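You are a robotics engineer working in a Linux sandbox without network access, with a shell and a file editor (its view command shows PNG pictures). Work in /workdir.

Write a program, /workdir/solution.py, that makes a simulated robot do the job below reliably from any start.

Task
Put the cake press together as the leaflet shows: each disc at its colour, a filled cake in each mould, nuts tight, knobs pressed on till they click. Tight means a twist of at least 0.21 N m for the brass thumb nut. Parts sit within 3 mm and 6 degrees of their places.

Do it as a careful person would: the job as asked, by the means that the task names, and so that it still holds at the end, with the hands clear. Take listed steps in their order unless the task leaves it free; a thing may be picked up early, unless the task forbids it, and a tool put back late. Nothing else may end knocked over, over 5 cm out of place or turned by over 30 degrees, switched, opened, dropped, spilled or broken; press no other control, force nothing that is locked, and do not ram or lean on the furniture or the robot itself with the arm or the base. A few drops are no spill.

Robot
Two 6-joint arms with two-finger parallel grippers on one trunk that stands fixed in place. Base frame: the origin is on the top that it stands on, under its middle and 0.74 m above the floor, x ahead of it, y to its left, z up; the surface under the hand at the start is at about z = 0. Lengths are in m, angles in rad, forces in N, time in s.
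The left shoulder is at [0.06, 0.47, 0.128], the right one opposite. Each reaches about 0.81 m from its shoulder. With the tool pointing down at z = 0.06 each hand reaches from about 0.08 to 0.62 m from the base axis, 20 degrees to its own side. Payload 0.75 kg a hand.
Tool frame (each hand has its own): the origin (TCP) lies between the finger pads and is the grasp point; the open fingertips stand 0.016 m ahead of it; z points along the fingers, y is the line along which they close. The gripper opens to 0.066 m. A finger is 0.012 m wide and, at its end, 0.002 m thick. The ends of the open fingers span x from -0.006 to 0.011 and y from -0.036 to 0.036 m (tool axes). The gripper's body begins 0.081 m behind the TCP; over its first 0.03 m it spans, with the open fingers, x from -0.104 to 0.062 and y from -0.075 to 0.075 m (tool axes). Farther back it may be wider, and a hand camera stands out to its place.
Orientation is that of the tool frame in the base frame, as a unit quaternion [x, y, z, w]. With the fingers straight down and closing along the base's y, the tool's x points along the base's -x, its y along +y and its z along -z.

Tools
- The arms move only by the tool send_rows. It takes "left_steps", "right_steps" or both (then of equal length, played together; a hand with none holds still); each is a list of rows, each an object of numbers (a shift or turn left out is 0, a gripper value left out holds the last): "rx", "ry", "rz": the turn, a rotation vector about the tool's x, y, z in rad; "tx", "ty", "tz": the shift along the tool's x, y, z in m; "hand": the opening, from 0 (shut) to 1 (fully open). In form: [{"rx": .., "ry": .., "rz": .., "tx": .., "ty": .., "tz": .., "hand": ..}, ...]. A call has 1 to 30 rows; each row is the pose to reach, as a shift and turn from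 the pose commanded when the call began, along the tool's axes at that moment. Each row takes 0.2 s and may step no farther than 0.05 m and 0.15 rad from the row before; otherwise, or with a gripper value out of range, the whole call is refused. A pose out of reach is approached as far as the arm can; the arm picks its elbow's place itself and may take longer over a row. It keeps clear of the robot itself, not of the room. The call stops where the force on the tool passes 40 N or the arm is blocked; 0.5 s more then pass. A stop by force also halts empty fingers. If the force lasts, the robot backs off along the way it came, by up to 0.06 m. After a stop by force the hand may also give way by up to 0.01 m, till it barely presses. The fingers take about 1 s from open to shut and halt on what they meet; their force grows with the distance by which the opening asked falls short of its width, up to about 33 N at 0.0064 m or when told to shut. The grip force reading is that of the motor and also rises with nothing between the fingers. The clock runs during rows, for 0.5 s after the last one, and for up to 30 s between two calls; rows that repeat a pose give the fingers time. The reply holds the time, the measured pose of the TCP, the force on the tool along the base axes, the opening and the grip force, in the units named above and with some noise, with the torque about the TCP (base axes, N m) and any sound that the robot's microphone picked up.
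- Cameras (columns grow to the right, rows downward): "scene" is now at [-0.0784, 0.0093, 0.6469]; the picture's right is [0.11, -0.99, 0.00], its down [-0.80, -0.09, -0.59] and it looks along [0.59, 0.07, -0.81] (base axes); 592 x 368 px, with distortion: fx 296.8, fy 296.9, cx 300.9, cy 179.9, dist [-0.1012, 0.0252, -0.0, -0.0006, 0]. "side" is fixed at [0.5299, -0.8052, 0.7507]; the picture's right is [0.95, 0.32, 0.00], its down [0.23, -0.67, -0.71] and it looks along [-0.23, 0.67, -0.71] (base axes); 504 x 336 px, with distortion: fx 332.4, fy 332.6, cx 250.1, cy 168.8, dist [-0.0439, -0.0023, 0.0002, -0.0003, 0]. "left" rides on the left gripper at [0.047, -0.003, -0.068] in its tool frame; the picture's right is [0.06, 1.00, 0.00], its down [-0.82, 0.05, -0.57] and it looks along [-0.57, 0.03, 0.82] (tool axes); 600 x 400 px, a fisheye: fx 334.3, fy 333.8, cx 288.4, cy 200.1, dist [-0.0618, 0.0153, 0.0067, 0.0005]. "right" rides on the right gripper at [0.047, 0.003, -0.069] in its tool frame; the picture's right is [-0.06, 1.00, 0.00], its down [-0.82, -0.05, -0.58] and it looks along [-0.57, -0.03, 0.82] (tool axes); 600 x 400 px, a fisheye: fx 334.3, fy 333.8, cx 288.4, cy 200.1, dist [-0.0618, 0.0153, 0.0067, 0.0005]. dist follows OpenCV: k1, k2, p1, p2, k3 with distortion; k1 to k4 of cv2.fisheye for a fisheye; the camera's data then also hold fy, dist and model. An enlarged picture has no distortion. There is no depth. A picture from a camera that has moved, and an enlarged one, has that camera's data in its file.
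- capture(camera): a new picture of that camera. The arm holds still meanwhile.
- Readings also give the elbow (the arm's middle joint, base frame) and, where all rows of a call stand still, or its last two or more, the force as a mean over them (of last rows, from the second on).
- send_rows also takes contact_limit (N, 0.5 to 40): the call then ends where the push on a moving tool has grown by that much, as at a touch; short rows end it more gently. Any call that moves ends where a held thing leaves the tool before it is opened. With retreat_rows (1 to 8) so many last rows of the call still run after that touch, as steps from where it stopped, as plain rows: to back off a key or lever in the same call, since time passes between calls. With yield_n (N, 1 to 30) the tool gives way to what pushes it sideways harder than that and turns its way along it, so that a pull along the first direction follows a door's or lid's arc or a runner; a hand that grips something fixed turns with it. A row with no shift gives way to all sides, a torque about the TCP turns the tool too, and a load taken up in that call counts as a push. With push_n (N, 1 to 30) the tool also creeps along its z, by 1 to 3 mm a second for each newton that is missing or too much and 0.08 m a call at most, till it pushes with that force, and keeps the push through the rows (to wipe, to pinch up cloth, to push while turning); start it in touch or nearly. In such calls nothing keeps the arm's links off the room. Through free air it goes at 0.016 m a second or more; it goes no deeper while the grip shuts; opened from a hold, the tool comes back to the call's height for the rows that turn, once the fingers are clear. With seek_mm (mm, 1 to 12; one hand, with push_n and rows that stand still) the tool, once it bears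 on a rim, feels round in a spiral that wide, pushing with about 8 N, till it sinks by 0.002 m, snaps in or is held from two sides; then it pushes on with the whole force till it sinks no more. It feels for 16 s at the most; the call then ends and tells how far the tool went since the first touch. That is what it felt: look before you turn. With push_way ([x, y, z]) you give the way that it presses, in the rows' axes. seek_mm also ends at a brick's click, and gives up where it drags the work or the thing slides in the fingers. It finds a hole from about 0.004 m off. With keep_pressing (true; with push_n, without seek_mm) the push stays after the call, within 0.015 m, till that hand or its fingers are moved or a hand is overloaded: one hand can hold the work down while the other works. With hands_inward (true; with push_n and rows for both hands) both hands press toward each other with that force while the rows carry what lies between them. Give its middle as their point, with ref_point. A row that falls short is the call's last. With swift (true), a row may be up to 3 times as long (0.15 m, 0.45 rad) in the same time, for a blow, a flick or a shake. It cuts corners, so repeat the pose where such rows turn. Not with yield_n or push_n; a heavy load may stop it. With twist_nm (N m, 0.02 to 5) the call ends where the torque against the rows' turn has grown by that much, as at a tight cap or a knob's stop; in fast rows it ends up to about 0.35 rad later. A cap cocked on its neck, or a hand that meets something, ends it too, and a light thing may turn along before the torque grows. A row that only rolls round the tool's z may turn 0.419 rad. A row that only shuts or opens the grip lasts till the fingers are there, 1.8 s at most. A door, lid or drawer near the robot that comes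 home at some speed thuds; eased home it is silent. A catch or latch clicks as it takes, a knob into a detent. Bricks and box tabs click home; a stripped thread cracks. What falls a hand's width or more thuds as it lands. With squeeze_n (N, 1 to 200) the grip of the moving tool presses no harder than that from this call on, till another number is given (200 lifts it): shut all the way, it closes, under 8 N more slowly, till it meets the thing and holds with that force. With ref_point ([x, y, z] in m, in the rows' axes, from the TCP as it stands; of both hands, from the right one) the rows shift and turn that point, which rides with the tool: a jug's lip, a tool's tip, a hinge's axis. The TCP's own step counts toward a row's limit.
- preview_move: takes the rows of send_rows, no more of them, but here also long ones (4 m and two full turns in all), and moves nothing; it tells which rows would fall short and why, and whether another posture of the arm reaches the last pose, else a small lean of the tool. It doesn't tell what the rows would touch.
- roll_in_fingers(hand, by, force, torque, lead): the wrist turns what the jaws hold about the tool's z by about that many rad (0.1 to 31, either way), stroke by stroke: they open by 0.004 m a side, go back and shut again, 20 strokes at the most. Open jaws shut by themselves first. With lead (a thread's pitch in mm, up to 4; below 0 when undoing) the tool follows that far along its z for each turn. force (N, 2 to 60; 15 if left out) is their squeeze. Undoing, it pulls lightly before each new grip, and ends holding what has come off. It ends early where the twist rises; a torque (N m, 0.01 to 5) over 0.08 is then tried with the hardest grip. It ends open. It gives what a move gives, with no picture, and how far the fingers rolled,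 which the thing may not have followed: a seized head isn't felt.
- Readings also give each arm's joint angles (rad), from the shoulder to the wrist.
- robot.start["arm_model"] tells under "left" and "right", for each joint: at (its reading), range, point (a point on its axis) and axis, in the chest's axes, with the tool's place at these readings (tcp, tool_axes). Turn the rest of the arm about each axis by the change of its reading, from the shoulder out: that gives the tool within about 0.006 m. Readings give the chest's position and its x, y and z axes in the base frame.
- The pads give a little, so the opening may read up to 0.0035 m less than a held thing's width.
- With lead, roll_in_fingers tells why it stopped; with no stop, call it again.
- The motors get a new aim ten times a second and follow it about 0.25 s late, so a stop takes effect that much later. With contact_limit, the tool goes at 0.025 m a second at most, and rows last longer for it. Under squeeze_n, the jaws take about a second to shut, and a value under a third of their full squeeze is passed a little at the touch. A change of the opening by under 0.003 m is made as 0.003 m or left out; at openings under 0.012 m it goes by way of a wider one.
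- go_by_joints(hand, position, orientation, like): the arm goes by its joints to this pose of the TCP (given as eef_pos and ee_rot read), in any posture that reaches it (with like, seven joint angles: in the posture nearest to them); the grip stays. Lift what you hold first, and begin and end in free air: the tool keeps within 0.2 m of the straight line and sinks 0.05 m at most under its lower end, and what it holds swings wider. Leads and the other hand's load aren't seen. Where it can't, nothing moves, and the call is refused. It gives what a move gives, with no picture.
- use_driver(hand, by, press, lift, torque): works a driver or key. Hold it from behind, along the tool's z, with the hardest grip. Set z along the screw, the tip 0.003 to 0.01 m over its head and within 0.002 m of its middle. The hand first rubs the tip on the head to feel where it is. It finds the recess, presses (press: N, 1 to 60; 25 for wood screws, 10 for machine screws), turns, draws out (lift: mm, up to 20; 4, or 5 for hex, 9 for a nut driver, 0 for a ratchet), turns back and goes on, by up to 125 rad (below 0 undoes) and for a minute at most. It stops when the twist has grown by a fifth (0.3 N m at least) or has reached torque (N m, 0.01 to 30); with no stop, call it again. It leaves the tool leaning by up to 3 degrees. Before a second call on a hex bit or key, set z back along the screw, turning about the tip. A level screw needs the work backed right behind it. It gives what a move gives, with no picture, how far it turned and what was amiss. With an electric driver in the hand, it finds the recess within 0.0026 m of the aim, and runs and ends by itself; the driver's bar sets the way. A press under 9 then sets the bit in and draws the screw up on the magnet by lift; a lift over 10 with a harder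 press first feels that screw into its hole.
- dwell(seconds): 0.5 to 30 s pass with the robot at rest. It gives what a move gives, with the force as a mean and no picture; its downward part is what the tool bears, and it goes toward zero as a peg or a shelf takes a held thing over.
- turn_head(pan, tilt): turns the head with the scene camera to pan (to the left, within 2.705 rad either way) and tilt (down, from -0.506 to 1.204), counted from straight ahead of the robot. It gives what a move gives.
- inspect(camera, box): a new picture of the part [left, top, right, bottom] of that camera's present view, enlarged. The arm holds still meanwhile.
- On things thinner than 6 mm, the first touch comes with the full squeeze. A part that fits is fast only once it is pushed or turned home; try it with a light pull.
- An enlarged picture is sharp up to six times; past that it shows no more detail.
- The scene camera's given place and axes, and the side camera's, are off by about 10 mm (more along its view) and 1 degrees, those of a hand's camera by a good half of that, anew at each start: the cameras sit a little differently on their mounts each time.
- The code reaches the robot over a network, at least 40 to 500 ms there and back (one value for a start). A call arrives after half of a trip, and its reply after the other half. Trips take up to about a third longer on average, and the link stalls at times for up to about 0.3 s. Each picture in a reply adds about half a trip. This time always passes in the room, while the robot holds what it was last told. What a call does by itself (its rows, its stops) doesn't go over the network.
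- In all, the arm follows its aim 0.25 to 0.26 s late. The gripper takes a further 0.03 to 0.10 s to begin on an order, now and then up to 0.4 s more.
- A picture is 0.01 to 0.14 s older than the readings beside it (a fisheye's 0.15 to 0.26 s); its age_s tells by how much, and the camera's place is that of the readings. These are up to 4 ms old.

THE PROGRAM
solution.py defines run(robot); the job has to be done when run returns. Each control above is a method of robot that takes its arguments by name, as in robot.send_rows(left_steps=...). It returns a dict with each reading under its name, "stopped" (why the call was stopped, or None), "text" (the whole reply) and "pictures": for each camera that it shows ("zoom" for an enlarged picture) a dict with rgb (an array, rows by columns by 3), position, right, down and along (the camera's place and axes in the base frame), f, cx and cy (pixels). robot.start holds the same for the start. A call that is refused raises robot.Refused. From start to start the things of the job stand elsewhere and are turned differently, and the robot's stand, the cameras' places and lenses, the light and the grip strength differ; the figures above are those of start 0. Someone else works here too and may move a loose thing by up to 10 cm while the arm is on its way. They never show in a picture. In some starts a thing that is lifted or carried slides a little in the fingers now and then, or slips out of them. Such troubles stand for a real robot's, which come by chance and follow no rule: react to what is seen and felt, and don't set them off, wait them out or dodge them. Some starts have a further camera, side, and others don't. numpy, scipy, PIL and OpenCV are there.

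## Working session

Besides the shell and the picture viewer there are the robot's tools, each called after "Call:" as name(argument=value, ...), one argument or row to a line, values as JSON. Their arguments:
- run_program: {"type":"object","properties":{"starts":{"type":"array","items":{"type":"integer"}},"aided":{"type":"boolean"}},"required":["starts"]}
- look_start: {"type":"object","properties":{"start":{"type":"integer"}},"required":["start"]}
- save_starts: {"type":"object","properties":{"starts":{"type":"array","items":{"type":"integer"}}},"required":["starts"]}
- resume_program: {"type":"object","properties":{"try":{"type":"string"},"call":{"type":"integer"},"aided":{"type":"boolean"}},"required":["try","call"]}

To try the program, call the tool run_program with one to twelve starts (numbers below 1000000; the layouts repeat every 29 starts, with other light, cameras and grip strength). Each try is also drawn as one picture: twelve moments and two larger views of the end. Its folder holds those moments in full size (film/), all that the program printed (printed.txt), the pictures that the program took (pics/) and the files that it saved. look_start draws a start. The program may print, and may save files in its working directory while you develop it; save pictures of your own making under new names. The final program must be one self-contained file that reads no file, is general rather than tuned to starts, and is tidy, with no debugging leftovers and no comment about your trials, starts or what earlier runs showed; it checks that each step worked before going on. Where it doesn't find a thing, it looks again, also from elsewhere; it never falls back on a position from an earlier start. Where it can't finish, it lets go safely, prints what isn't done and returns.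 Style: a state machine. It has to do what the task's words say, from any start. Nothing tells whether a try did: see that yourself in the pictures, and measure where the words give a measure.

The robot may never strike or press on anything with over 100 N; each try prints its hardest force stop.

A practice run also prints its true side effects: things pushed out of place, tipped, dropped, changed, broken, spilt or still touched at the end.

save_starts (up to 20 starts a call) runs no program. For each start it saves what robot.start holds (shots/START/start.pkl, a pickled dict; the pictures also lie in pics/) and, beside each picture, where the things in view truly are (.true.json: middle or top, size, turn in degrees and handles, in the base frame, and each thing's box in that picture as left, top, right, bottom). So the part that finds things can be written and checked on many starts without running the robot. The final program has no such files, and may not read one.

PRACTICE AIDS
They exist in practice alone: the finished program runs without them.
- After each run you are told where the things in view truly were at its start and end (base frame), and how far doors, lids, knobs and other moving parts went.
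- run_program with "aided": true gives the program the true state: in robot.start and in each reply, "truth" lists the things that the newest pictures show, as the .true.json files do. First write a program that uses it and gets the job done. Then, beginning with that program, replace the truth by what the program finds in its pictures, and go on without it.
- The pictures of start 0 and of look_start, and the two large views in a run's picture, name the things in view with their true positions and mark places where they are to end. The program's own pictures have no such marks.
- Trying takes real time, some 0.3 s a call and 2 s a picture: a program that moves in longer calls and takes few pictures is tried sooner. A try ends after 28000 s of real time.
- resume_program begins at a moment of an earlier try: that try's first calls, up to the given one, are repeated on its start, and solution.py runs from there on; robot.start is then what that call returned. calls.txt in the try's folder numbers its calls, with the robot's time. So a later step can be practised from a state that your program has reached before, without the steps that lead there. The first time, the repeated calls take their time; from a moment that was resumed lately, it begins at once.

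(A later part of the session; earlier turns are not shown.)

```bash
cd /workdir; wc -l src/*.py; ls dev
```

```text
   14 src/00_head.py
   76 src/10_geometry.py
  138 src/20_shapes.py
  140 src/25_parts.py
  191 src/30_vision.py
  178 src/35_measure.py
  331 src/40_arm.py
  136 src/50_bench.py
  303 src/60_plan.py
  538 src/70_machine.py
 2045 total
__pycache__
al.py
br1.py
build.py
cake1.py
cake2.py
cake3.py
cake4.py
cake5.py
cal1.pkl
cal1.py
cal2.py
cal3.py
cam004.npy
cg.py
ck.py
crop.py
ct.py
dims.pkl
dims.py
dims1.py
dims2.py
e1.py
e2.py
ed.py
fric1.py
fric2.py
gr.py
grip1.py
grip2.py
harness.py
hb.pkl
hb.py
hb2.py
hb3.py
hd.py
kin.py
lib.py
montage.py
mos1.py
mv.pkl
mv.py
mv2.py
mv3.py
mv4.py
oct1.pkl
oct1.py
ov.py
pl.py
pole.py
rd.py
resume.txt
script.py
show.py
side1.pkl
side1.py
side2.py
sl.py
solution_033.py
sum.py
sur1.py
sur1b.py
t.py
tile.py
tr.py
wrapper.py
```

```bash
cd /workdir; cat src/00_head.py src/10_geometry.py src/20_shapes.py src/25_parts.py
```

```text
"""Assembles the cake press with two arms."""

import itertools
from collections import Counter
from contextlib import suppress
from copy import copy
from dataclasses import dataclass, replace
from enum import Enum
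from functools import cache, partial

import cv2
import numpy as np
from scipy.optimize import least_squares
from scipy.spatial.transform import Rotation
# ---------------------------------------------------------------------------
# Rigid motions
# ---------------------------------------------------------------------------

MM = 0.001
DEG = np.pi / 180
UP = np.array([0.0, 0.0, 1.0])


def rotation(vector):
    """The rotation matrix of a rotation vector."""
    return cv2.Rodrigues(np.asarray(vector, float))[0]


def rotation_vector(matrix):
    return Rotation.from_matrix(matrix).as_rotvec()


def pose(matrix=None, place=None):
    result = np.eye(4)
    if matrix is not None:
        result[:3, :3] = matrix
    if place is not None:
        result[:3, 3] = place
    return result


def upright(x, y, z=0.0, yaw=0.0):
    return pose(rotation([0, 0, yaw]), [x, y, z])


def inverse(frame):
    return pose(frame[:3, :3].T, -frame[:3, :3].T @ frame[:3, 3])


def apply(frame, points):
    return np.asarray(points, float) @ frame[:3, :3].T + frame[:3, 3]


def shifted(frame, shift):
    return pose(frame[:3, :3], frame[:3, 3] + shift)


def nudged(frame, twist):
    """The frame shifted by twist[:3] and turned about its own origin by twist[3:]."""
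    return pose(rotation(twist[3:]) @ frame[:3, :3], frame[:3, 3] + twist[:3])


def difference(frame, reference):
    """The twist that nudges the reference into the frame."""
    turn = rotation_vector(frame[:3, :3] @ reference[:3, :3].T)
    return np.r_[frame[:3, 3] - reference[:3, 3], turn]


def length(vectors):
    return np.linalg.norm(vectors, axis=-1)


def unit(vectors):
    vectors = np.asarray(vectors, float)
    return vectors / np.maximum(length(vectors)[..., None], 1e-12)


def wrapped(angle):
    return (angle + np.pi) % (2 * np.pi) - np.pi


def yaw_of(frame):
    return float(np.arctan2(frame[1, 0], frame[0, 0]))


def lean_of(frame):
    """The angle between the frame's z axis and the vertical."""
    return float(np.arccos(np.clip(frame[2, 2], -1, 1)))


# ---------------------------------------------------------------------------
# Shapes of the parts
# ---------------------------------------------------------------------------

class Shape:
    """A part as the edges that a camera sees of it and the solids that it fills.

    Sizes are given in millimetres, in a frame whose origin is the middle of the underside.
    """

    def __init__(self, spacing=2.0, roughness=1.0):
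        self.spacing = spacing
        self.roughness = roughness   # how many times farther its edges stray than those of a machined part
        self.points = np.zeros((0, 3))
        self.tangents = np.zeros((0, 3))
        self.walls = []
        self.bulges = []
        self.cylinders = []
        self.boxes = []

    def _add(self, points, tangents):
        self.points = np.vstack([self.points, points * MM])
        self.tangents = np.vstack([self.tangents, tangents])
        return self

    def circle(self, radius, z, at=(0, 0)):
        count = max(12, int(2 * np.pi * radius / self.spacing))
        angle = np.arange(count) * 2 * np.pi / count
        cos, sin = np.cos(angle), np.sin(angle)
        points = np.c_[at[0] + radius * cos, at[1] + radius * sin, np.full(count, z)]
        return self._add(points, np.c_[-sin, cos, np.zeros(count)])

    def line(self, start, end, spacing=None):
        start, end = np.array(start, float), np.array(end, float)
        count = max(2, int(length(end - start) / (spacing or self.spacing)) - 1)
        share = (np.arange(count)[:, None] + 1) / (count + 1)
        return self._add(start + share * (end - start), np.tile(unit(end - start), (count, 1)))

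    def rectangle(self, xs, ys, z, spacing=None):
        corners = [(xs[0], ys[0], z), (xs[1], ys[0], z), (xs[1], ys[1], z), (xs[0], ys[1], z)]
        for index in range(4):
            self.line(corners[index - 1], corners[index], spacing)
        return self

    def cylinder(self, radius, low, high, at=(0, 0), bore=0.0, outlined=True):
        self.cylinders.append(np.array([at[0], at[1], radius, low, high, bore]) * MM)
        if outlined:
            self.walls.append(np.array([at[0], at[1], radius, low, high]) * MM)
        return self

    def bulge(self, radius, z, rounding, stretch=(1, 1, 1)):
        """A wall that is widest at the height z and rounds off above and below."""
        self.bulges.append(((radius - rounding) * MM, z * MM, rounding * MM, np.array(stretch)))
        return self

    def box(self, xs, ys, zs):
        self.boxes.append(np.array([xs, ys, zs], float).T * MM)
        return self

    def outline(self, eye):
        """Points on the edges and silhouettes seen from the eye, and the tangents there."""
        points, tangents = [self.points], [self.tangents]
        for x, y, radius, low, high in self.walls:
            distance = np.hypot(eye[0] - x, eye[1] - y)
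            if distance < 1.2 * radius:
                continue
            count = max(1, int((high - low) / (self.spacing * MM)) - 1)
            heights = low + (np.arange(count) + 1) / (count + 1) * (high - low)
            for side in (-1, 1):
                angle = np.arctan2(eye[1] - y, eye[0] - x) + side * np.arccos(radius / distance)
                foot = [x + radius * np.cos(angle), y + radius * np.sin(angle), 0]
                points.append(foot + heights[:, None] * UP)
                tangents.append(np.tile(side * UP, (count, 1)))
        points, tangents = np.vstack(points), np.vstack(tangents)
        seen = ~self.hides(eye, points, -0.15 * MM)
        points, tangents = points[seen], tangents[seen]
        for core, z, rounding, stretch in self.bulges:
            angle = np.arange(0, 2 * np.pi, self.spacing * MM / (core + rounding))
            outward = np.c_[np.cos(angle), np.sin(angle), 0 * angle]
            away, above = outward @ (eye / stretch) - core, eye[2] / stretch[2] - z
            slope = (np.arctan2(above, away) - np.arccos(rounding / np.hypot(away, above)))[:, None]
            rim = stretch * (outward * (core + rounding * np.cos(slope)) + UP * (z + rounding * np.sin(slope)))
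            points = np.vstack([points, rim])
            tangents = np.vstack([tangents, unit(np.roll(rim, -1, 0) - np.roll(rim, 1, 0))])
        return points, tangents

    def hides(self, eye, points, margin):
        """Which points the solids, grown by the margin, hide from the eye."""
        way = points - eye
        way[np.abs(way) < 1e-9] = 1e-9
        hidden = np.zeros(len(points), bool)
        skin = 0.15 * MM
        for x, y, radius, low, high, bore in self.cylinders:
            ends = (np.array([[low + skin], [high - skin]]) - eye[2]) / way[:, 2]
            enter, leave = circle_crossings(eye[:2] - (x, y), way[:, :2], radius + margin)
            enter = np.maximum(np.maximum(enter, ends.min(0)), 0)
            leave = np.minimum(np.minimum(leave, ends.max(0)), 1)
            inside = enter < leave
            if bore:
                first, last = circle_crossings(eye[:2] - (x, y), way[:, :2], bore - margin)
                inside &= (enter < first) | (leave > last)
            hidden |= inside
        for box in self.boxes:
            grown = box + np.array([[-1], [1]]) * [margin, margin, -skin]
            ends = (grown[:, None] - eye) / way
            hidden |= np.maximum(ends.min(0).max(1), 0) < np.minimum(ends.max(0).min(1), 1)
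        return hidden

    def bounds(self):
        """The lowest and the highest corner of a box round the solids."""
        corners = [corner for box in self.boxes for corner in box]
        for x, y, radius, low, high, _ in self.cylinders:
            corners += [(x - radius, y - radius, low), (x + radius, y + radius, high)]
        return np.min(corners, 0), np.max(corners, 0)

    def distance(self, points):
        """How far each point is from the solids, counting bores as filled."""
        nearest = np.full(points.shape[:-1], np.inf)
        for x, y, radius, low, high, _ in self.cylinders:
            across = np.hypot(points[..., 0] - x, points[..., 1] - y) - radius
            along = np.maximum(low - points[..., 2], points[..., 2] - high)
            outside = np.hypot(np.maximum(across, 0), np.maximum(along, 0))
            nearest = np.minimum(nearest, outside + np.minimum(np.maximum(across, along), 0))
        for box in self.boxes:
            excess = np.maximum(box[0] - points, points - box[1])
            outside = length(np.maximum(excess, 0))
            nearest = np.minimum(nearest, outside + np.minimum(excess.max(-1), 0))
        return nearest


def circle_crossings(start, ways, radius):
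    """Where lines from one start enter and leave a circle about the origin."""
    square = (ways ** 2).sum(1)
    middle = -(ways @ start) / square
    half = np.sqrt(np.maximum(middle ** 2 - (start @ start - radius ** 2) / square, 0))
    return middle - half, middle + half




STATIONS = (82, 0, -82)
POSTS = (138, -138)
MARK_X = -43
SHOULDERS = {"left": (60, 470), "right": (60, -470)}


def plate_shape():
    shape = Shape().box((-55.9, 42.1), (-158.1, 158.1), (0, 15.8)).box((-13, 13), (-180, 180), (0, 9))
    for z in (1.4, 15.1):
        shape.rectangle((-55.3, 41.4), (-157.5, 157.5), z, spacing=3)
    for y in STATIONS:
        shape.rectangle((MARK_X - 8, MARK_X + 8.1), (y - 22, y + 22), 16.4)
        shape.cylinder(4.8, 16, 20, (0, y)).cylinder(3.15, 16, 22.3, (0, y), outlined=False)
        shape.circle(4.8, 20, (0, y)).circle(3.15, 22.3, (0, y))
    for y in POSTS:
        shape.cylinder(9, 16, 102.1, (0, y)).cylinder(3.8, 102.1, 124, (0, y))
        shape.circle(9, 16.3, (0, y)).circle(9, 102.1, (0, y)).circle(3, 125, (0, y))
    return shape


def bar_shape():
    shape = Shape().box((-16, 16), (-155, 155), (0, 12))
    for z in (0, 12):
        shape.rectangle((-16, 16), (-155, 155), z, spacing=3)
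    for y in STATIONS + POSTS:
        shape.circle(7.05 if y in STATIONS else 4.7, 12, (0, y))
    return shape


def cake_shape(radius, widest, squash=1.0):
    shape = Shape(roughness=2).cylinder(24, 0, 26, outlined=False)
    return shape.bulge(radius, widest / 1.62, 8, (1, squash, 1.62))


def tray_shape():
    shape = Shape().box((-128, 128), (-55, 55), (0, 4))
    for side in (-1, 1):
        shape.box(sorted((side * 116, side * 128)), (-55, 55), (0, 12))
        shape.box((-128, 128), sorted((side * 44, side * 55)), (0, 12))
    return shape


def stand_shape():
    """The fixed parts of the robot: the feet of the arms and of the head's mast."""
    shape = Shape().cylinder(50, 0, 42, outlined=False).cylinder(31, 0, 107, outlined=False)
    shape.box((-34, 34), (-34, 34), (0, 62))
    for x, y in SHOULDERS.values():
        inward = -np.sign(y)
        shape.cylinder(101, 0, 10, (x, y), outlined=False).cylinder(72, 0, 85, (x, y), outlined=False)
        shape.cylinder(60, 0, 165, (x, y), outlined=False).box((x - 200, x), (y - 55, y + 55), (0, 80))
        shape.line((x - 42, y + inward * 101.3, 0), (x + 42, y + inward * 101.3, 0))
        shape.line((x - 42, y + inward * 101.3, 0), (x - 88, y + inward * 55.3, 0))
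        shape.line((x + 42, y + inward * 101.3, 0), (x + 101.3, y + inward * 42, 0))
        shape.line((x + 101.5, y - 42, 10), (x + 101.5, y + 42, 10))
    return shape


PLATE = plate_shape()
STAND = stand_shape()
MAST = Shape().box((-18, 18), (-18, 18), (0, 600))
MAST_POSE = pose(rotation([0, -18.8 * DEG, 0]), (-0.003, 0, 0.105))
TRAY = tray_shape()
TRAY_FLOOR = 0.004
LEAFLET = Shape().box((-3, 100), (-215, 215), (0, 300))
LEAFLET_LEAN = 33 * DEG
WALL = Shape().box((750, 900), (-900, 900), (0, 900))
TABLE = np.array([[-0.075, -0.64], [0.74, 0.64]])
WOOD = np.array([0.75, 0.60, 0.40])


@dataclass(frozen=True, eq=False)
class Kind:
    """A kind of part: what it looks like, how it is held and where it goes (m)."""

    name: str
    shape: Shape
    places: tuple   # along the plate, in mm
    ring: tuple     # radius and height of its clearest circle
    width: float    # between the fingers
    hold: float     # height of the fingertips over its underside
    seat: float     # height of its underside when in place
    entry: float    # height of its underside where it meets what it fits onto
    mass: float
    fall: float = 0.0    # how far over its seat the fingers have to let go
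    perch: float = 0.0   # how far over its seat it rests till it is screwed or pressed home
    squeeze: float = 200   # the hardest grip that it bears, in N

    @property
    def height(self):
        return self.shape.bounds()[1][2]


DISC = Kind("disc", Shape().cylinder(25.6, 1.2, 11.7).cylinder(23.8, 11.7, 14, outlined=False)
            .circle(25.6, 1.2).circle(25.6, 11.7).circle(23.8, 14),
            STATIONS, (0.0255, 0.012), width=0.0512, hold=0.004, seat=0.016, entry=0.0225, mass=0.03)
MOULD = Kind("mould", Shape().cylinder(28.9, 0, 50, bore=26.55)
             .circle(28.9, 0).circle(26.55, 0).circle(28.9, 50).circle(26.55, 50),
             STATIONS, (0.028, 0.05), width=0.0578, hold=0.032, seat=0.016, entry=0.03, mass=0.08)
CAKE = Kind("cake", cake_shape(24, 9),
            STATIONS, (0.026, 0.013), width=0.048, hold=0.0135, seat=0.03, entry=0.066, mass=0.04, fall=0.027,
            squeeze=6)
PLUNGER = Kind("plunger", Shape().cylinder(25.6, 0.5, 11.7).cylinder(5.95, 11.7, 101)
               .cylinder(3.85, 101, 110).cylinder(2, 110, 114, outlined=False)
               .circle(25.6, 0.5).circle(25.6, 11.7).circle(5.95, 11.7).circle(5.95, 101),
               STATIONS, (0.0256, 0.0117), width=0.0119, hold=0.06, seat=0.056, entry=0.066, mass=0.06)
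BAR = Kind("bar", bar_shape(),
           (0,), (0.007, 0.012), width=0.032, hold=0.003, seat=0.102, entry=0.17, mass=0.25)
NUT = Kind("nut", Shape(1.5).cylinder(14.3, 7.8, 18.1).cylinder(9, 0, 7.8)
           .circle(14.3, 7.8).circle(14.3, 18.1).circle(4.3, 18.1),
           POSTS, (0.0143, 0.018), width=0.029, hold=0.007, seat=0.114, entry=0.125, mass=0.04, perch=0.0075)
KNOB = Kind("knob", Shape(1.5).cylinder(15.9, 10.8, 19.8).cylinder(14, 19.8, 25, outlined=False)
            .cylinder(9, 0, 10.8, outlined=False).circle(15.9, 10.8).circle(15.9, 19.8).circle(14, 25),
            STATIONS, (0.0165, 0.018), width=0.032, hold=0.01, seat=0.157, entry=0.17, mass=0.02, perch=0.002)
KINDS = (DISC, MOULD, CAKE, PLUNGER, BAR, NUT, KNOB)
HELD_CAKE = cake_shape(24, 9, 0.89)
SUNK_CAKE = cake_shape(23.5, 12)   # as it looks at the bottom of a mould
MOULD_MOUTH = Shape().cylinder(60, 49, 50, bore=27, outlined=False)


@dataclass(eq=False)
class Thing:
    """A shape at a pose in the room."""

    shape: Shape
    frame: np.ndarray
    kind: Kind = None
    colour: np.ndarray = None
    match: float = 0.0   # the share of its outline that a picture bore out

    @property
    def place(self):
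        return self.frame[:3, 3]

    def moved(self, motion):
        return replace(self, frame=motion @ self.frame)

    def distance(self, points):
        return self.shape.distance(apply(inverse(self.frame), points))
```

```bash
cd /workdir; cat src/30_vision.py src/35_measure.py
```

```text
# ---------------------------------------------------------------------------
# Pictures, and fitting shapes to the edges in them
# ---------------------------------------------------------------------------

class View:
    """A picture with its lens, the pose given for its camera and the best estimate of that pose."""

    def __init__(self, picture, blur=0.7):
        self.rgb = cv2.GaussianBlur(np.asarray(picture["rgb"], np.float32), (0, 0), blur)
        self.size = np.array(self.rgb.shape[1::-1])
        self.focal = np.array([picture["f"], picture.get("fy", picture["f"])])
        self.centre = np.array([picture["cx"], picture["cy"]])
        self.model = picture.get("model")
        self.dist = np.array(picture.get("dist", np.zeros(5)), float)
        axes = np.array([picture["right"], picture["down"], picture["along"]]).T
        self.given = pose(Rotation.from_matrix(axes).as_matrix(), picture["position"])
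        self.camera = self.given
        self.gain = np.ones(3)
        self.blocked = np.zeros(self.rgb.shape[:2], bool)
        self._directions = {}

    def pixels(self, points):
        """Where points of the camera's frame lie in the picture."""
        x, y, z = np.moveaxis(points, -1, 0)
        k = self.dist
        if self.model == "fisheye":
            radius = np.maximum(np.hypot(x, y), 1e-12)
            angle = np.minimum(np.arctan2(radius, z), 1.5)
            scale = angle * np.polyval([k[3], k[2], k[1], k[0], 1], angle ** 2) / radius
            x, y = x * scale, y * scale
        else:
            x, y = x / np.maximum(z, 1e-3), y / np.maximum(z, 1e-3)
            if self.model:
                square = np.minimum(x * x + y * y, 4.0)
                scale = np.polyval([k[4], k[1], k[0], 1], square)
                x, y = (x * scale + 2 * k[2] * x * y + k[3] * (square + 2 * x * x),
                        y * scale + 2 * k[3] * x * y + k[2] * (square + 2 * y * y))
        return np.stack([x, y], -1) * self.focal + self.centre

    def project(self, points):
        """Where points of the room lie in the picture."""
        return self.pixels(apply(inverse(self.camera), points))

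    def rays(self, pixels):
        """The directions, in the camera's frame, in which pixels look."""
        flat = (np.asarray(pixels, float).reshape(-1, 2) - self.centre) / self.focal
        if self.model == "fisheye":
            radius = angle = length(flat)
            for _ in range(8):
                angle = radius / np.polyval([*self.dist[::-1], 1], angle ** 2)
            return np.c_[unit(flat) * np.sin(angle)[:, None], np.cos(angle)]
        if self.model:
            flat = cv2.undistortPointsIter(flat[:, None], np.eye(3), self.dist, None, None,
                                           (cv2.TERM_CRITERIA_COUNT, 30, 0))[:, 0]
        return unit(np.c_[flat, np.ones(len(flat))])

    def on_level(self, pixels, height):
        """The points of the room at that height which the pixels show."""
        rays, eye = self.rays(pixels) @ self.camera[:3, :3].T, self.camera[:3, 3]
        return eye + rays * (height - eye[2]) / rays[:, 2:]

    def shows(self, pixels, border=3):
        """Which pixels are in the picture and not covered by the robot."""
        inside = ((pixels > border) & (pixels < self.size - 1 - border)).all(-1)
        spots = np.clip(np.round(pixels), 0, self.size - 1).astype(int)
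        return inside & ~self.blocked[spots[..., 1], spots[..., 0]]

    def unshaded(self):
        """The view with nothing but its hues, so that light and shade make no edges."""
        view = copy(self)
        levels = np.log(cv2.GaussianBlur(self.rgb, (0, 0), 0.7) + 6)
        view.rgb, view._directions = 250 * (levels - levels.mean(-1, keepdims=True)), {}
        return view

    def directions(self, blur):
        if blur not in self._directions:
            field = edge_directions(self.rgb)
            field[self.blocked] = 0
            self._directions[blur] = cv2.GaussianBlur(field, (0, 0), blur)
        return self._directions[blur]

    def edges_near(self, pixels, normals, reach):
        """For each pixel, the offset along its normal to the best edge, and that edge's weight."""
        steps = np.arange(-np.ceil(reach) - 1, np.ceil(reach) + 1.1, 0.5)
        line = pixels[:, None] + steps[:, None] * normals[:, None]
        aside = (normals[:, ::-1] * (1, -1))[:, None]
        left, middle, right = (sample(self.rgb, line + side * aside) for side in (-1, 0, 1))
        profile = (left + middle + right) / 3
        across = length(profile[:, 2:] - profile[:, :-2])
        along = length(right - left)[:, 2:-2] / 2
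        before, peak, after = across[:, :-2], across[:, 1:-1], across[:, 2:]
        steps = steps[2:-2]
        is_edge = (peak >= before) & (peak > after) & (peak > 2.5) & (along < 0.6 * peak)
        merit = is_edge * np.sqrt(peak) * np.exp(-(steps / reach) ** 2)
        best = np.arange(len(pixels)), merit.argmax(1)
        bend = np.minimum(before[best] - 2 * peak[best] + after[best], -1e-6)
        offset = steps[best[1]] + np.clip(0.25 * (before[best] - after[best]) / bend, -0.5, 0.5)
        return offset, is_edge[best] * peak[best] ** 2 / (peak[best] ** 2 + 36)


def sample(image, pixels):
    """The image's values at a two-dimensional array of pixels."""
    return cv2.remap(image, pixels.astype(np.float32), None, cv2.INTER_LINEAR)


def edge_directions(rgb, faint=4.0):
    """Cosine and sine of twice the direction across the edge at each pixel; small where faint."""
    dx = cv2.Sobel(rgb, cv2.CV_32F, 1, 0, scale=1 / 8)
    dy = cv2.Sobel(rgb, cv2.CV_32F, 0, 1, scale=1 / 8)
    xx, yy, xy = (dx * dx).sum(-1), (dy * dy).sum(-1), (dx * dy).sum(-1)
    return np.dstack([xx - yy, 2 * xy]) / (xx + yy + faint ** 2)[..., None]


class Outline:
    """The edges of a shape in one view; placing maps the unknowns to its pose before the camera."""

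    def __init__(self, view, points, tangents, placing):
        self.view, self.points, self.tangents, self.placing = view, points, tangents, placing

    def thinned(self, count):
        step = max(1, len(self.points) // count)
        return Outline(self.view, self.points[::step], self.tangents[::step], self.placing)

    def pixels(self, unknowns):
        return self.view.pixels(apply(self.placing(unknowns), self.points))

    def drawn(self, unknowns):
        """The outline's pixels and its normals there."""
        frame = self.placing(unknowns)
        pixels = self.view.pixels(apply(frame, self.points))
        ahead = self.view.pixels(apply(frame, self.points + 1e-5 * self.tangents))
        return pixels, unit(ahead - pixels)[:, ::-1] * (1, -1)

    def likeness(self, trials, blur):
        """How well the outline runs along edges of the picture, for each trial of the unknowns."""
        scores = []
        ends = np.stack([self.points, self.points + 1e-5 * self.tangents])[:, None]
        for batch in np.array_split(trials, len(trials) // 500 + 1):
            frames = np.array([self.placing(trial) for trial in batch])
            pixels, ahead = self.view.pixels(ends @ frames[:, :3, :3].transpose(0, 2, 1)
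                                             + frames[:, None, :3, 3])
            x, y = np.moveaxis(ahead - pixels, -1, 0)
            cos, sin = np.moveaxis(sample(self.view.directions(blur), pixels), -1, 0)
            scores.append((((y * y - x * x) * cos - 2 * x * y * sin) / (x * x + y * y + 1e-18)).sum(1))
        return np.concatenate(scores)

    def promising(self, trials, blur, count):
        """The trials that look most like the picture, each well apart from the better ones."""
        chosen = []
        for trial in trials[np.argsort(-self.likeness(trials, blur))[:40 * count]]:
            if len(chosen) < count and all(length(self.pixels(trial) - self.pixels(other)).mean() > 2 * blur
                                           for other in chosen):
                chosen.append(trial)
        return chosen

    def matched(self, unknowns, within=1.2):
        """Which of the outline's points have an edge of the picture at them."""
        offset, weight = self.view.edges_near(*self.drawn(unknowns), 2 * within)
        return (np.abs(offset) < within) & (weight > 0.2)


def fit(outlines, start, spread, reaches):
    """Draws the outlines onto the edges near them, searching less far in each round.

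    spread holds the standard deviations of the unknowns about zero.
    Returns the unknowns and their covariance.
    """
    unknowns = np.array(start, float)
    prior = np.diag(np.asarray(spread, float) ** -2.0)
    information = prior
    outlines = [outline for outline in outlines if len(outline.points)]
    for reach in reaches if outlines else ():
        slopes, offsets, weights = [], [], []
        for outline in outlines:
            pixels, normals = outline.drawn(unknowns)
            offset, weight = outline.view.edges_near(pixels, normals, reach)
            moved = [outline.pixels(unknowns + step) for step in 1e-6 * np.eye(len(unknowns))]
            slopes.append(((np.array(moved) - pixels) * normals).sum(-1).T / 1e-6)
            offsets.append(offset)
            weights.append(weight * outline.view.shows(pixels))
        slopes, offsets, weights = np.vstack(slopes), np.hstack(offsets), np.hstack(weights)
        step = np.zeros(len(unknowns))
        for scale in np.array([1.0, 0.6, 0.4, 0.3, 0.3]) * reach:
            trust = weights / (1 + ((offsets - slopes @ step) / scale) ** 2) ** 2
            weighted = slopes.T * trust / max(1.0, reach / 2) ** 2
            information = weighted @ slopes + prior
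            step = np.linalg.solve(information, weighted @ offsets - prior @ unknowns)
        unknowns += step
    return unknowns, np.linalg.inv(information)




def visible_edges(thing, view, others):
    """The thing's edges, in the room's frame, that the view shows past the other things."""
    eye = view.camera[:3, 3]
    points, tangents = thing.shape.outline(apply(inverse(thing.frame), eye))
    points, tangents = apply(thing.frame, points), tangents @ thing.frame[:3, :3].T
    seen = view.shows(view.project(points))
    for other in others:
        if other is not thing and seen.any():
            back = inverse(other.frame)
            seen[seen] = ~other.shape.hides(apply(back, eye), apply(back, points[seen]), 1.5 * MM)
    return np.hstack([points, tangents])[seen]


def span(limit, step):
    return np.arange(-round(limit / step), round(limit / step) + 1) * step


def twists(**spans):
    """All twists that combine the given values of x, y, z, rx, ry and rz."""
    values = [spans.get(name, (0,)) for name in ("x", "y", "z", "rx", "ry", "rz")]
    return np.array(list(itertools.product(*values)), float)


def register(things, view, pivot, spread, others=(), trials=None, blur=2.0, tries=1):
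    """The motion that brings the things to where the view shows them.

    They may shift along and turn about the pivot's axes, each by about its spread. The fit
    begins with the trial twists that look most like the picture. Returns the motion, the
    share of the outline that the picture bears out, and the twist's covariance.
    """
    others = [other for other in others if other not in things]
    spread = np.maximum(spread, 1e-7)
    before, back = inverse(view.camera) @ pivot, inverse(pivot)

    def motion(twist):
        return pivot @ nudged(np.eye(4), twist) @ back

    def outline_at(twist):
        moved = [thing.moved(motion(twist)) for thing in things]
        edges = np.vstack([visible_edges(thing, view, moved + others) for thing in moved])
        undo = back @ inverse(motion(twist))
        return Outline(view, apply(undo, edges[:, :3]), edges[:, 3:] @ undo[:3, :3].T,
                       lambda unknowns: before @ nudged(np.eye(4), unknowns))

    starts = [np.zeros(6)]
    if trials is not None:
        outline = outline_at(starts[0]).thinned(200)
        if len(outline.points):
            starts = outline.promising(trials, blur, tries)
    best = np.eye(4), 0.0, np.diag(spread ** 2)
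    roughness = things[0].shape.roughness
    for twist in starts:
        for reaches in ((2.5 * blur, 2 * blur, 1.5 * blur, 3), (3, 2, 2, 1.5)):
            outline = outline_at(twist)
            twist, covariance = fit([outline], twist, spread, np.maximum(reaches, 1.5 * roughness ** 2))
        if len(outline.points) >= 12:
            match = outline.matched(twist, 1.2 * roughness).sum() / (len(outline.points) + 6)
            if match > best[1]:
                best = motion(twist), match, covariance
    return best


def measure(thing, view, spread, others=(), axes=None, **search):
    """The thing where the view shows it; it turns about its own origin."""
    motion, match, _ = register([thing], view, pose(axes, thing.place), spread, others, **search)
    return replace(thing.moved(motion), match=match)


def part_in_fingers(part, view, tool):
    """The held part where the view shows it: as it was grasped, unless it has clearly slid or turned."""
    kind, axes = part.kind, tool[:3, :3]
    if kind is CAKE:
        return measure(part, view, (0.003, 0, 0, 0, 0, 0), axes=axes, trials=twists(x=span(0.004, 0.0005)))
    yaw = 0.02 * (kind is BAR)
    best = measure(part, view, (0.003, 0.001 * (kind is BAR), 0, 0, 0, yaw), axes=axes)
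    for trials in (None, twists(x=span(0.005, 0.0005), z=span(0.008, 0.001) + 0.006)):
        slid = measure(part, view, (0.005, 0.0005, 0.005, 0.005, 0.1 * (kind is not NUT), yaw), axes=axes,
                       trials=trials, tries=3)
        if slid.match > best.match + 0.1:
            best = slid
    return best


def cake_in(mould, view):
    """The cake that lies in the mould, where the view shows it."""
    cake = Thing(SUNK_CAKE, upright(*mould.place[:2], CAKE.seat), CAKE)
    return measure(cake, view.unshaded(), (0.003, 0.003, 0, 0, 0, 0), [Thing(MOULD_MOUTH, mould.frame)],
                   trials=twists(x=span(0.004, 0.001), y=span(0.004, 0.001)))


def colour_at(view, points):
    """The median colour at points of the room, with the table's wood as the measure."""
    pixels = view.project(np.reshape(points, (1, -1, 3)))
    return np.median(sample(view.rgb, pixels)[0], 0) * view.gain


def hue_gap(colour, other):
    """The angle between two colours, whatever their brightness."""
    return float(np.arccos(np.clip(unit(np.add(colour, 0.02)) @ unit(np.add(other, 0.02)), -1, 1)))


def colour_of(part, view):
    radius, height = (0.018, 0.012) if part.kind is BAR else part.kind.ring
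    return colour_at(view, apply(part.frame, Shape().circle(0.65 * radius / MM, height / MM).points))


def colour_suits(kind, colour):
    """Whether a part of this kind can have that colour."""
    bright = colour.max()
    return {DISC: bright > 0.25 and colour.min() < 0.7 * bright and hue_gap(colour, WOOD) > 0.15,
            MOULD: 0.1 < bright < 0.75 and hue_gap(colour, WOOD) < 0.2,
            CAKE: bright > 0.5 and hue_gap(colour, (0.97, 0.88, 0.57)) < 0.08,
            PLUNGER: bright > 0.65 and hue_gap(colour, (1, 0.95, 0.86)) < 0.1,
            BAR: bright > 0.35 and hue_gap(colour, (1, 0.96, 0.9)) < 0.12,
            NUT: bright > 0.25 and hue_gap(colour, (0.8, 0.67, 0.27)) < 0.2,
            KNOB: bright < 0.45 and hue_gap(colour, (1, 0.95, 0.88)) < 0.15}[kind]


def from_above(views):
    """The table as views from one eye show it, redrawn at a millimetre a pixel."""
    eye = views[0].camera[:3, 3]
    low, high = TABLE[0] - 0.03, TABLE[1] + 0.05
    xs, ys = (np.arange(high[axis], low[axis], -MM) for axis in (0, 1))
    grid = np.dstack([*np.meshgrid(xs, ys, indexing="ij"), np.zeros((len(xs), len(ys)))])
    rgb, depth = np.zeros(grid.shape, np.float32), np.zeros(grid.shape[:2])
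    for view in views:
        pixels = view.project(grid)
        inside = np.minimum(pixels, view.size - 1 - pixels).min(-1) * view.shows(pixels, 1)
        better = inside > depth
        rgb[better], depth[better] = sample(view.rgb, pixels)[better], inside[better]
    plan = View({"rgb": rgb, "f": eye[2] / MM, "position": eye,
                 "cx": (high[1] - eye[1]) / MM, "cy": (high[0] - eye[0]) / MM,
                 "right": (0, -1, 0), "down": (-1, 0, 0), "along": (0, 0, -1)}, blur=0.3)
    plan.blocked = cv2.dilate(np.uint8(depth <= 0), np.ones((5, 5))) > 0
    colours = rgb[~plan.blocked][::17]
    warm = colours[colours[:, 0] > 1.2 * colours[:, 2] + 10]
    plan.gain = WOOD / np.median(warm if len(warm) else colours, 0)
    return plan


def ring_centres(plan, radius, height, count):
    """Where the table from above looks most like a circle of that radius and height."""
    eye = plan.camera[:3, 3]
    size = radius / MM * eye[2] / (eye[2] - height)
    x, y = np.meshgrid(*[span(size + 6, 1)] * 2)
    band = np.exp(-0.5 * ((np.hypot(x, y) - size) / 2) ** 2)
    angle = 2 * np.arctan2(y, x)
    score = sum(cv2.filter2D(plan.directions(1.0)[..., index], -1, band * wave(angle))
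                for index, wave in enumerate((np.cos, np.sin)))
    rows, columns = np.nonzero((score == cv2.dilate(score, np.ones((7, 7)))) & (score > 0))
    best = np.argsort(-score[rows, columns])[:count]
    return plan.on_level(np.c_[columns[best], rows[best]], height)


def on_table(places, margin=0.0):
    places = np.asarray(places)[..., :2]
    return ((TABLE[0] + margin < places) & (places < TABLE[1] - margin)).all(-1)


def find_upright(plan, kind, fixtures):
    """What looks like parts of a kind that stand on the table or the tray."""
    radius, height = kind.ring
    floor = TRAY_FLOOR if kind is CAKE else 0.0
    trials = twists(x=span(0.008, 0.002), y=span(0.008, 0.002))
    if kind is BAR:
        trials = twists(rz=span(np.pi / 2, 0.5 * DEG))
    found = []
    for x, y, _ in ring_centres(plan, radius, floor + height, 200):
        part = Thing(kind.shape, upright(x, y, floor), kind)
        known = any(other.match > 0.7 and other.distance(part.place + 0.006 * UP) < 0 for other in found)
        if not known and on_table(part.place) and colour_suits(kind, colour_of(part, plan)):
            part = measure(part, plan, (0.01, 0.01, 0, 0, 0, 3 * (kind is BAR)), fixtures, trials=trials, tries=3)
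            part.colour = colour_of(part, plan)
            if part.match > 0.45 and colour_suits(kind, part.colour):
                found.append(part)
    return found
```

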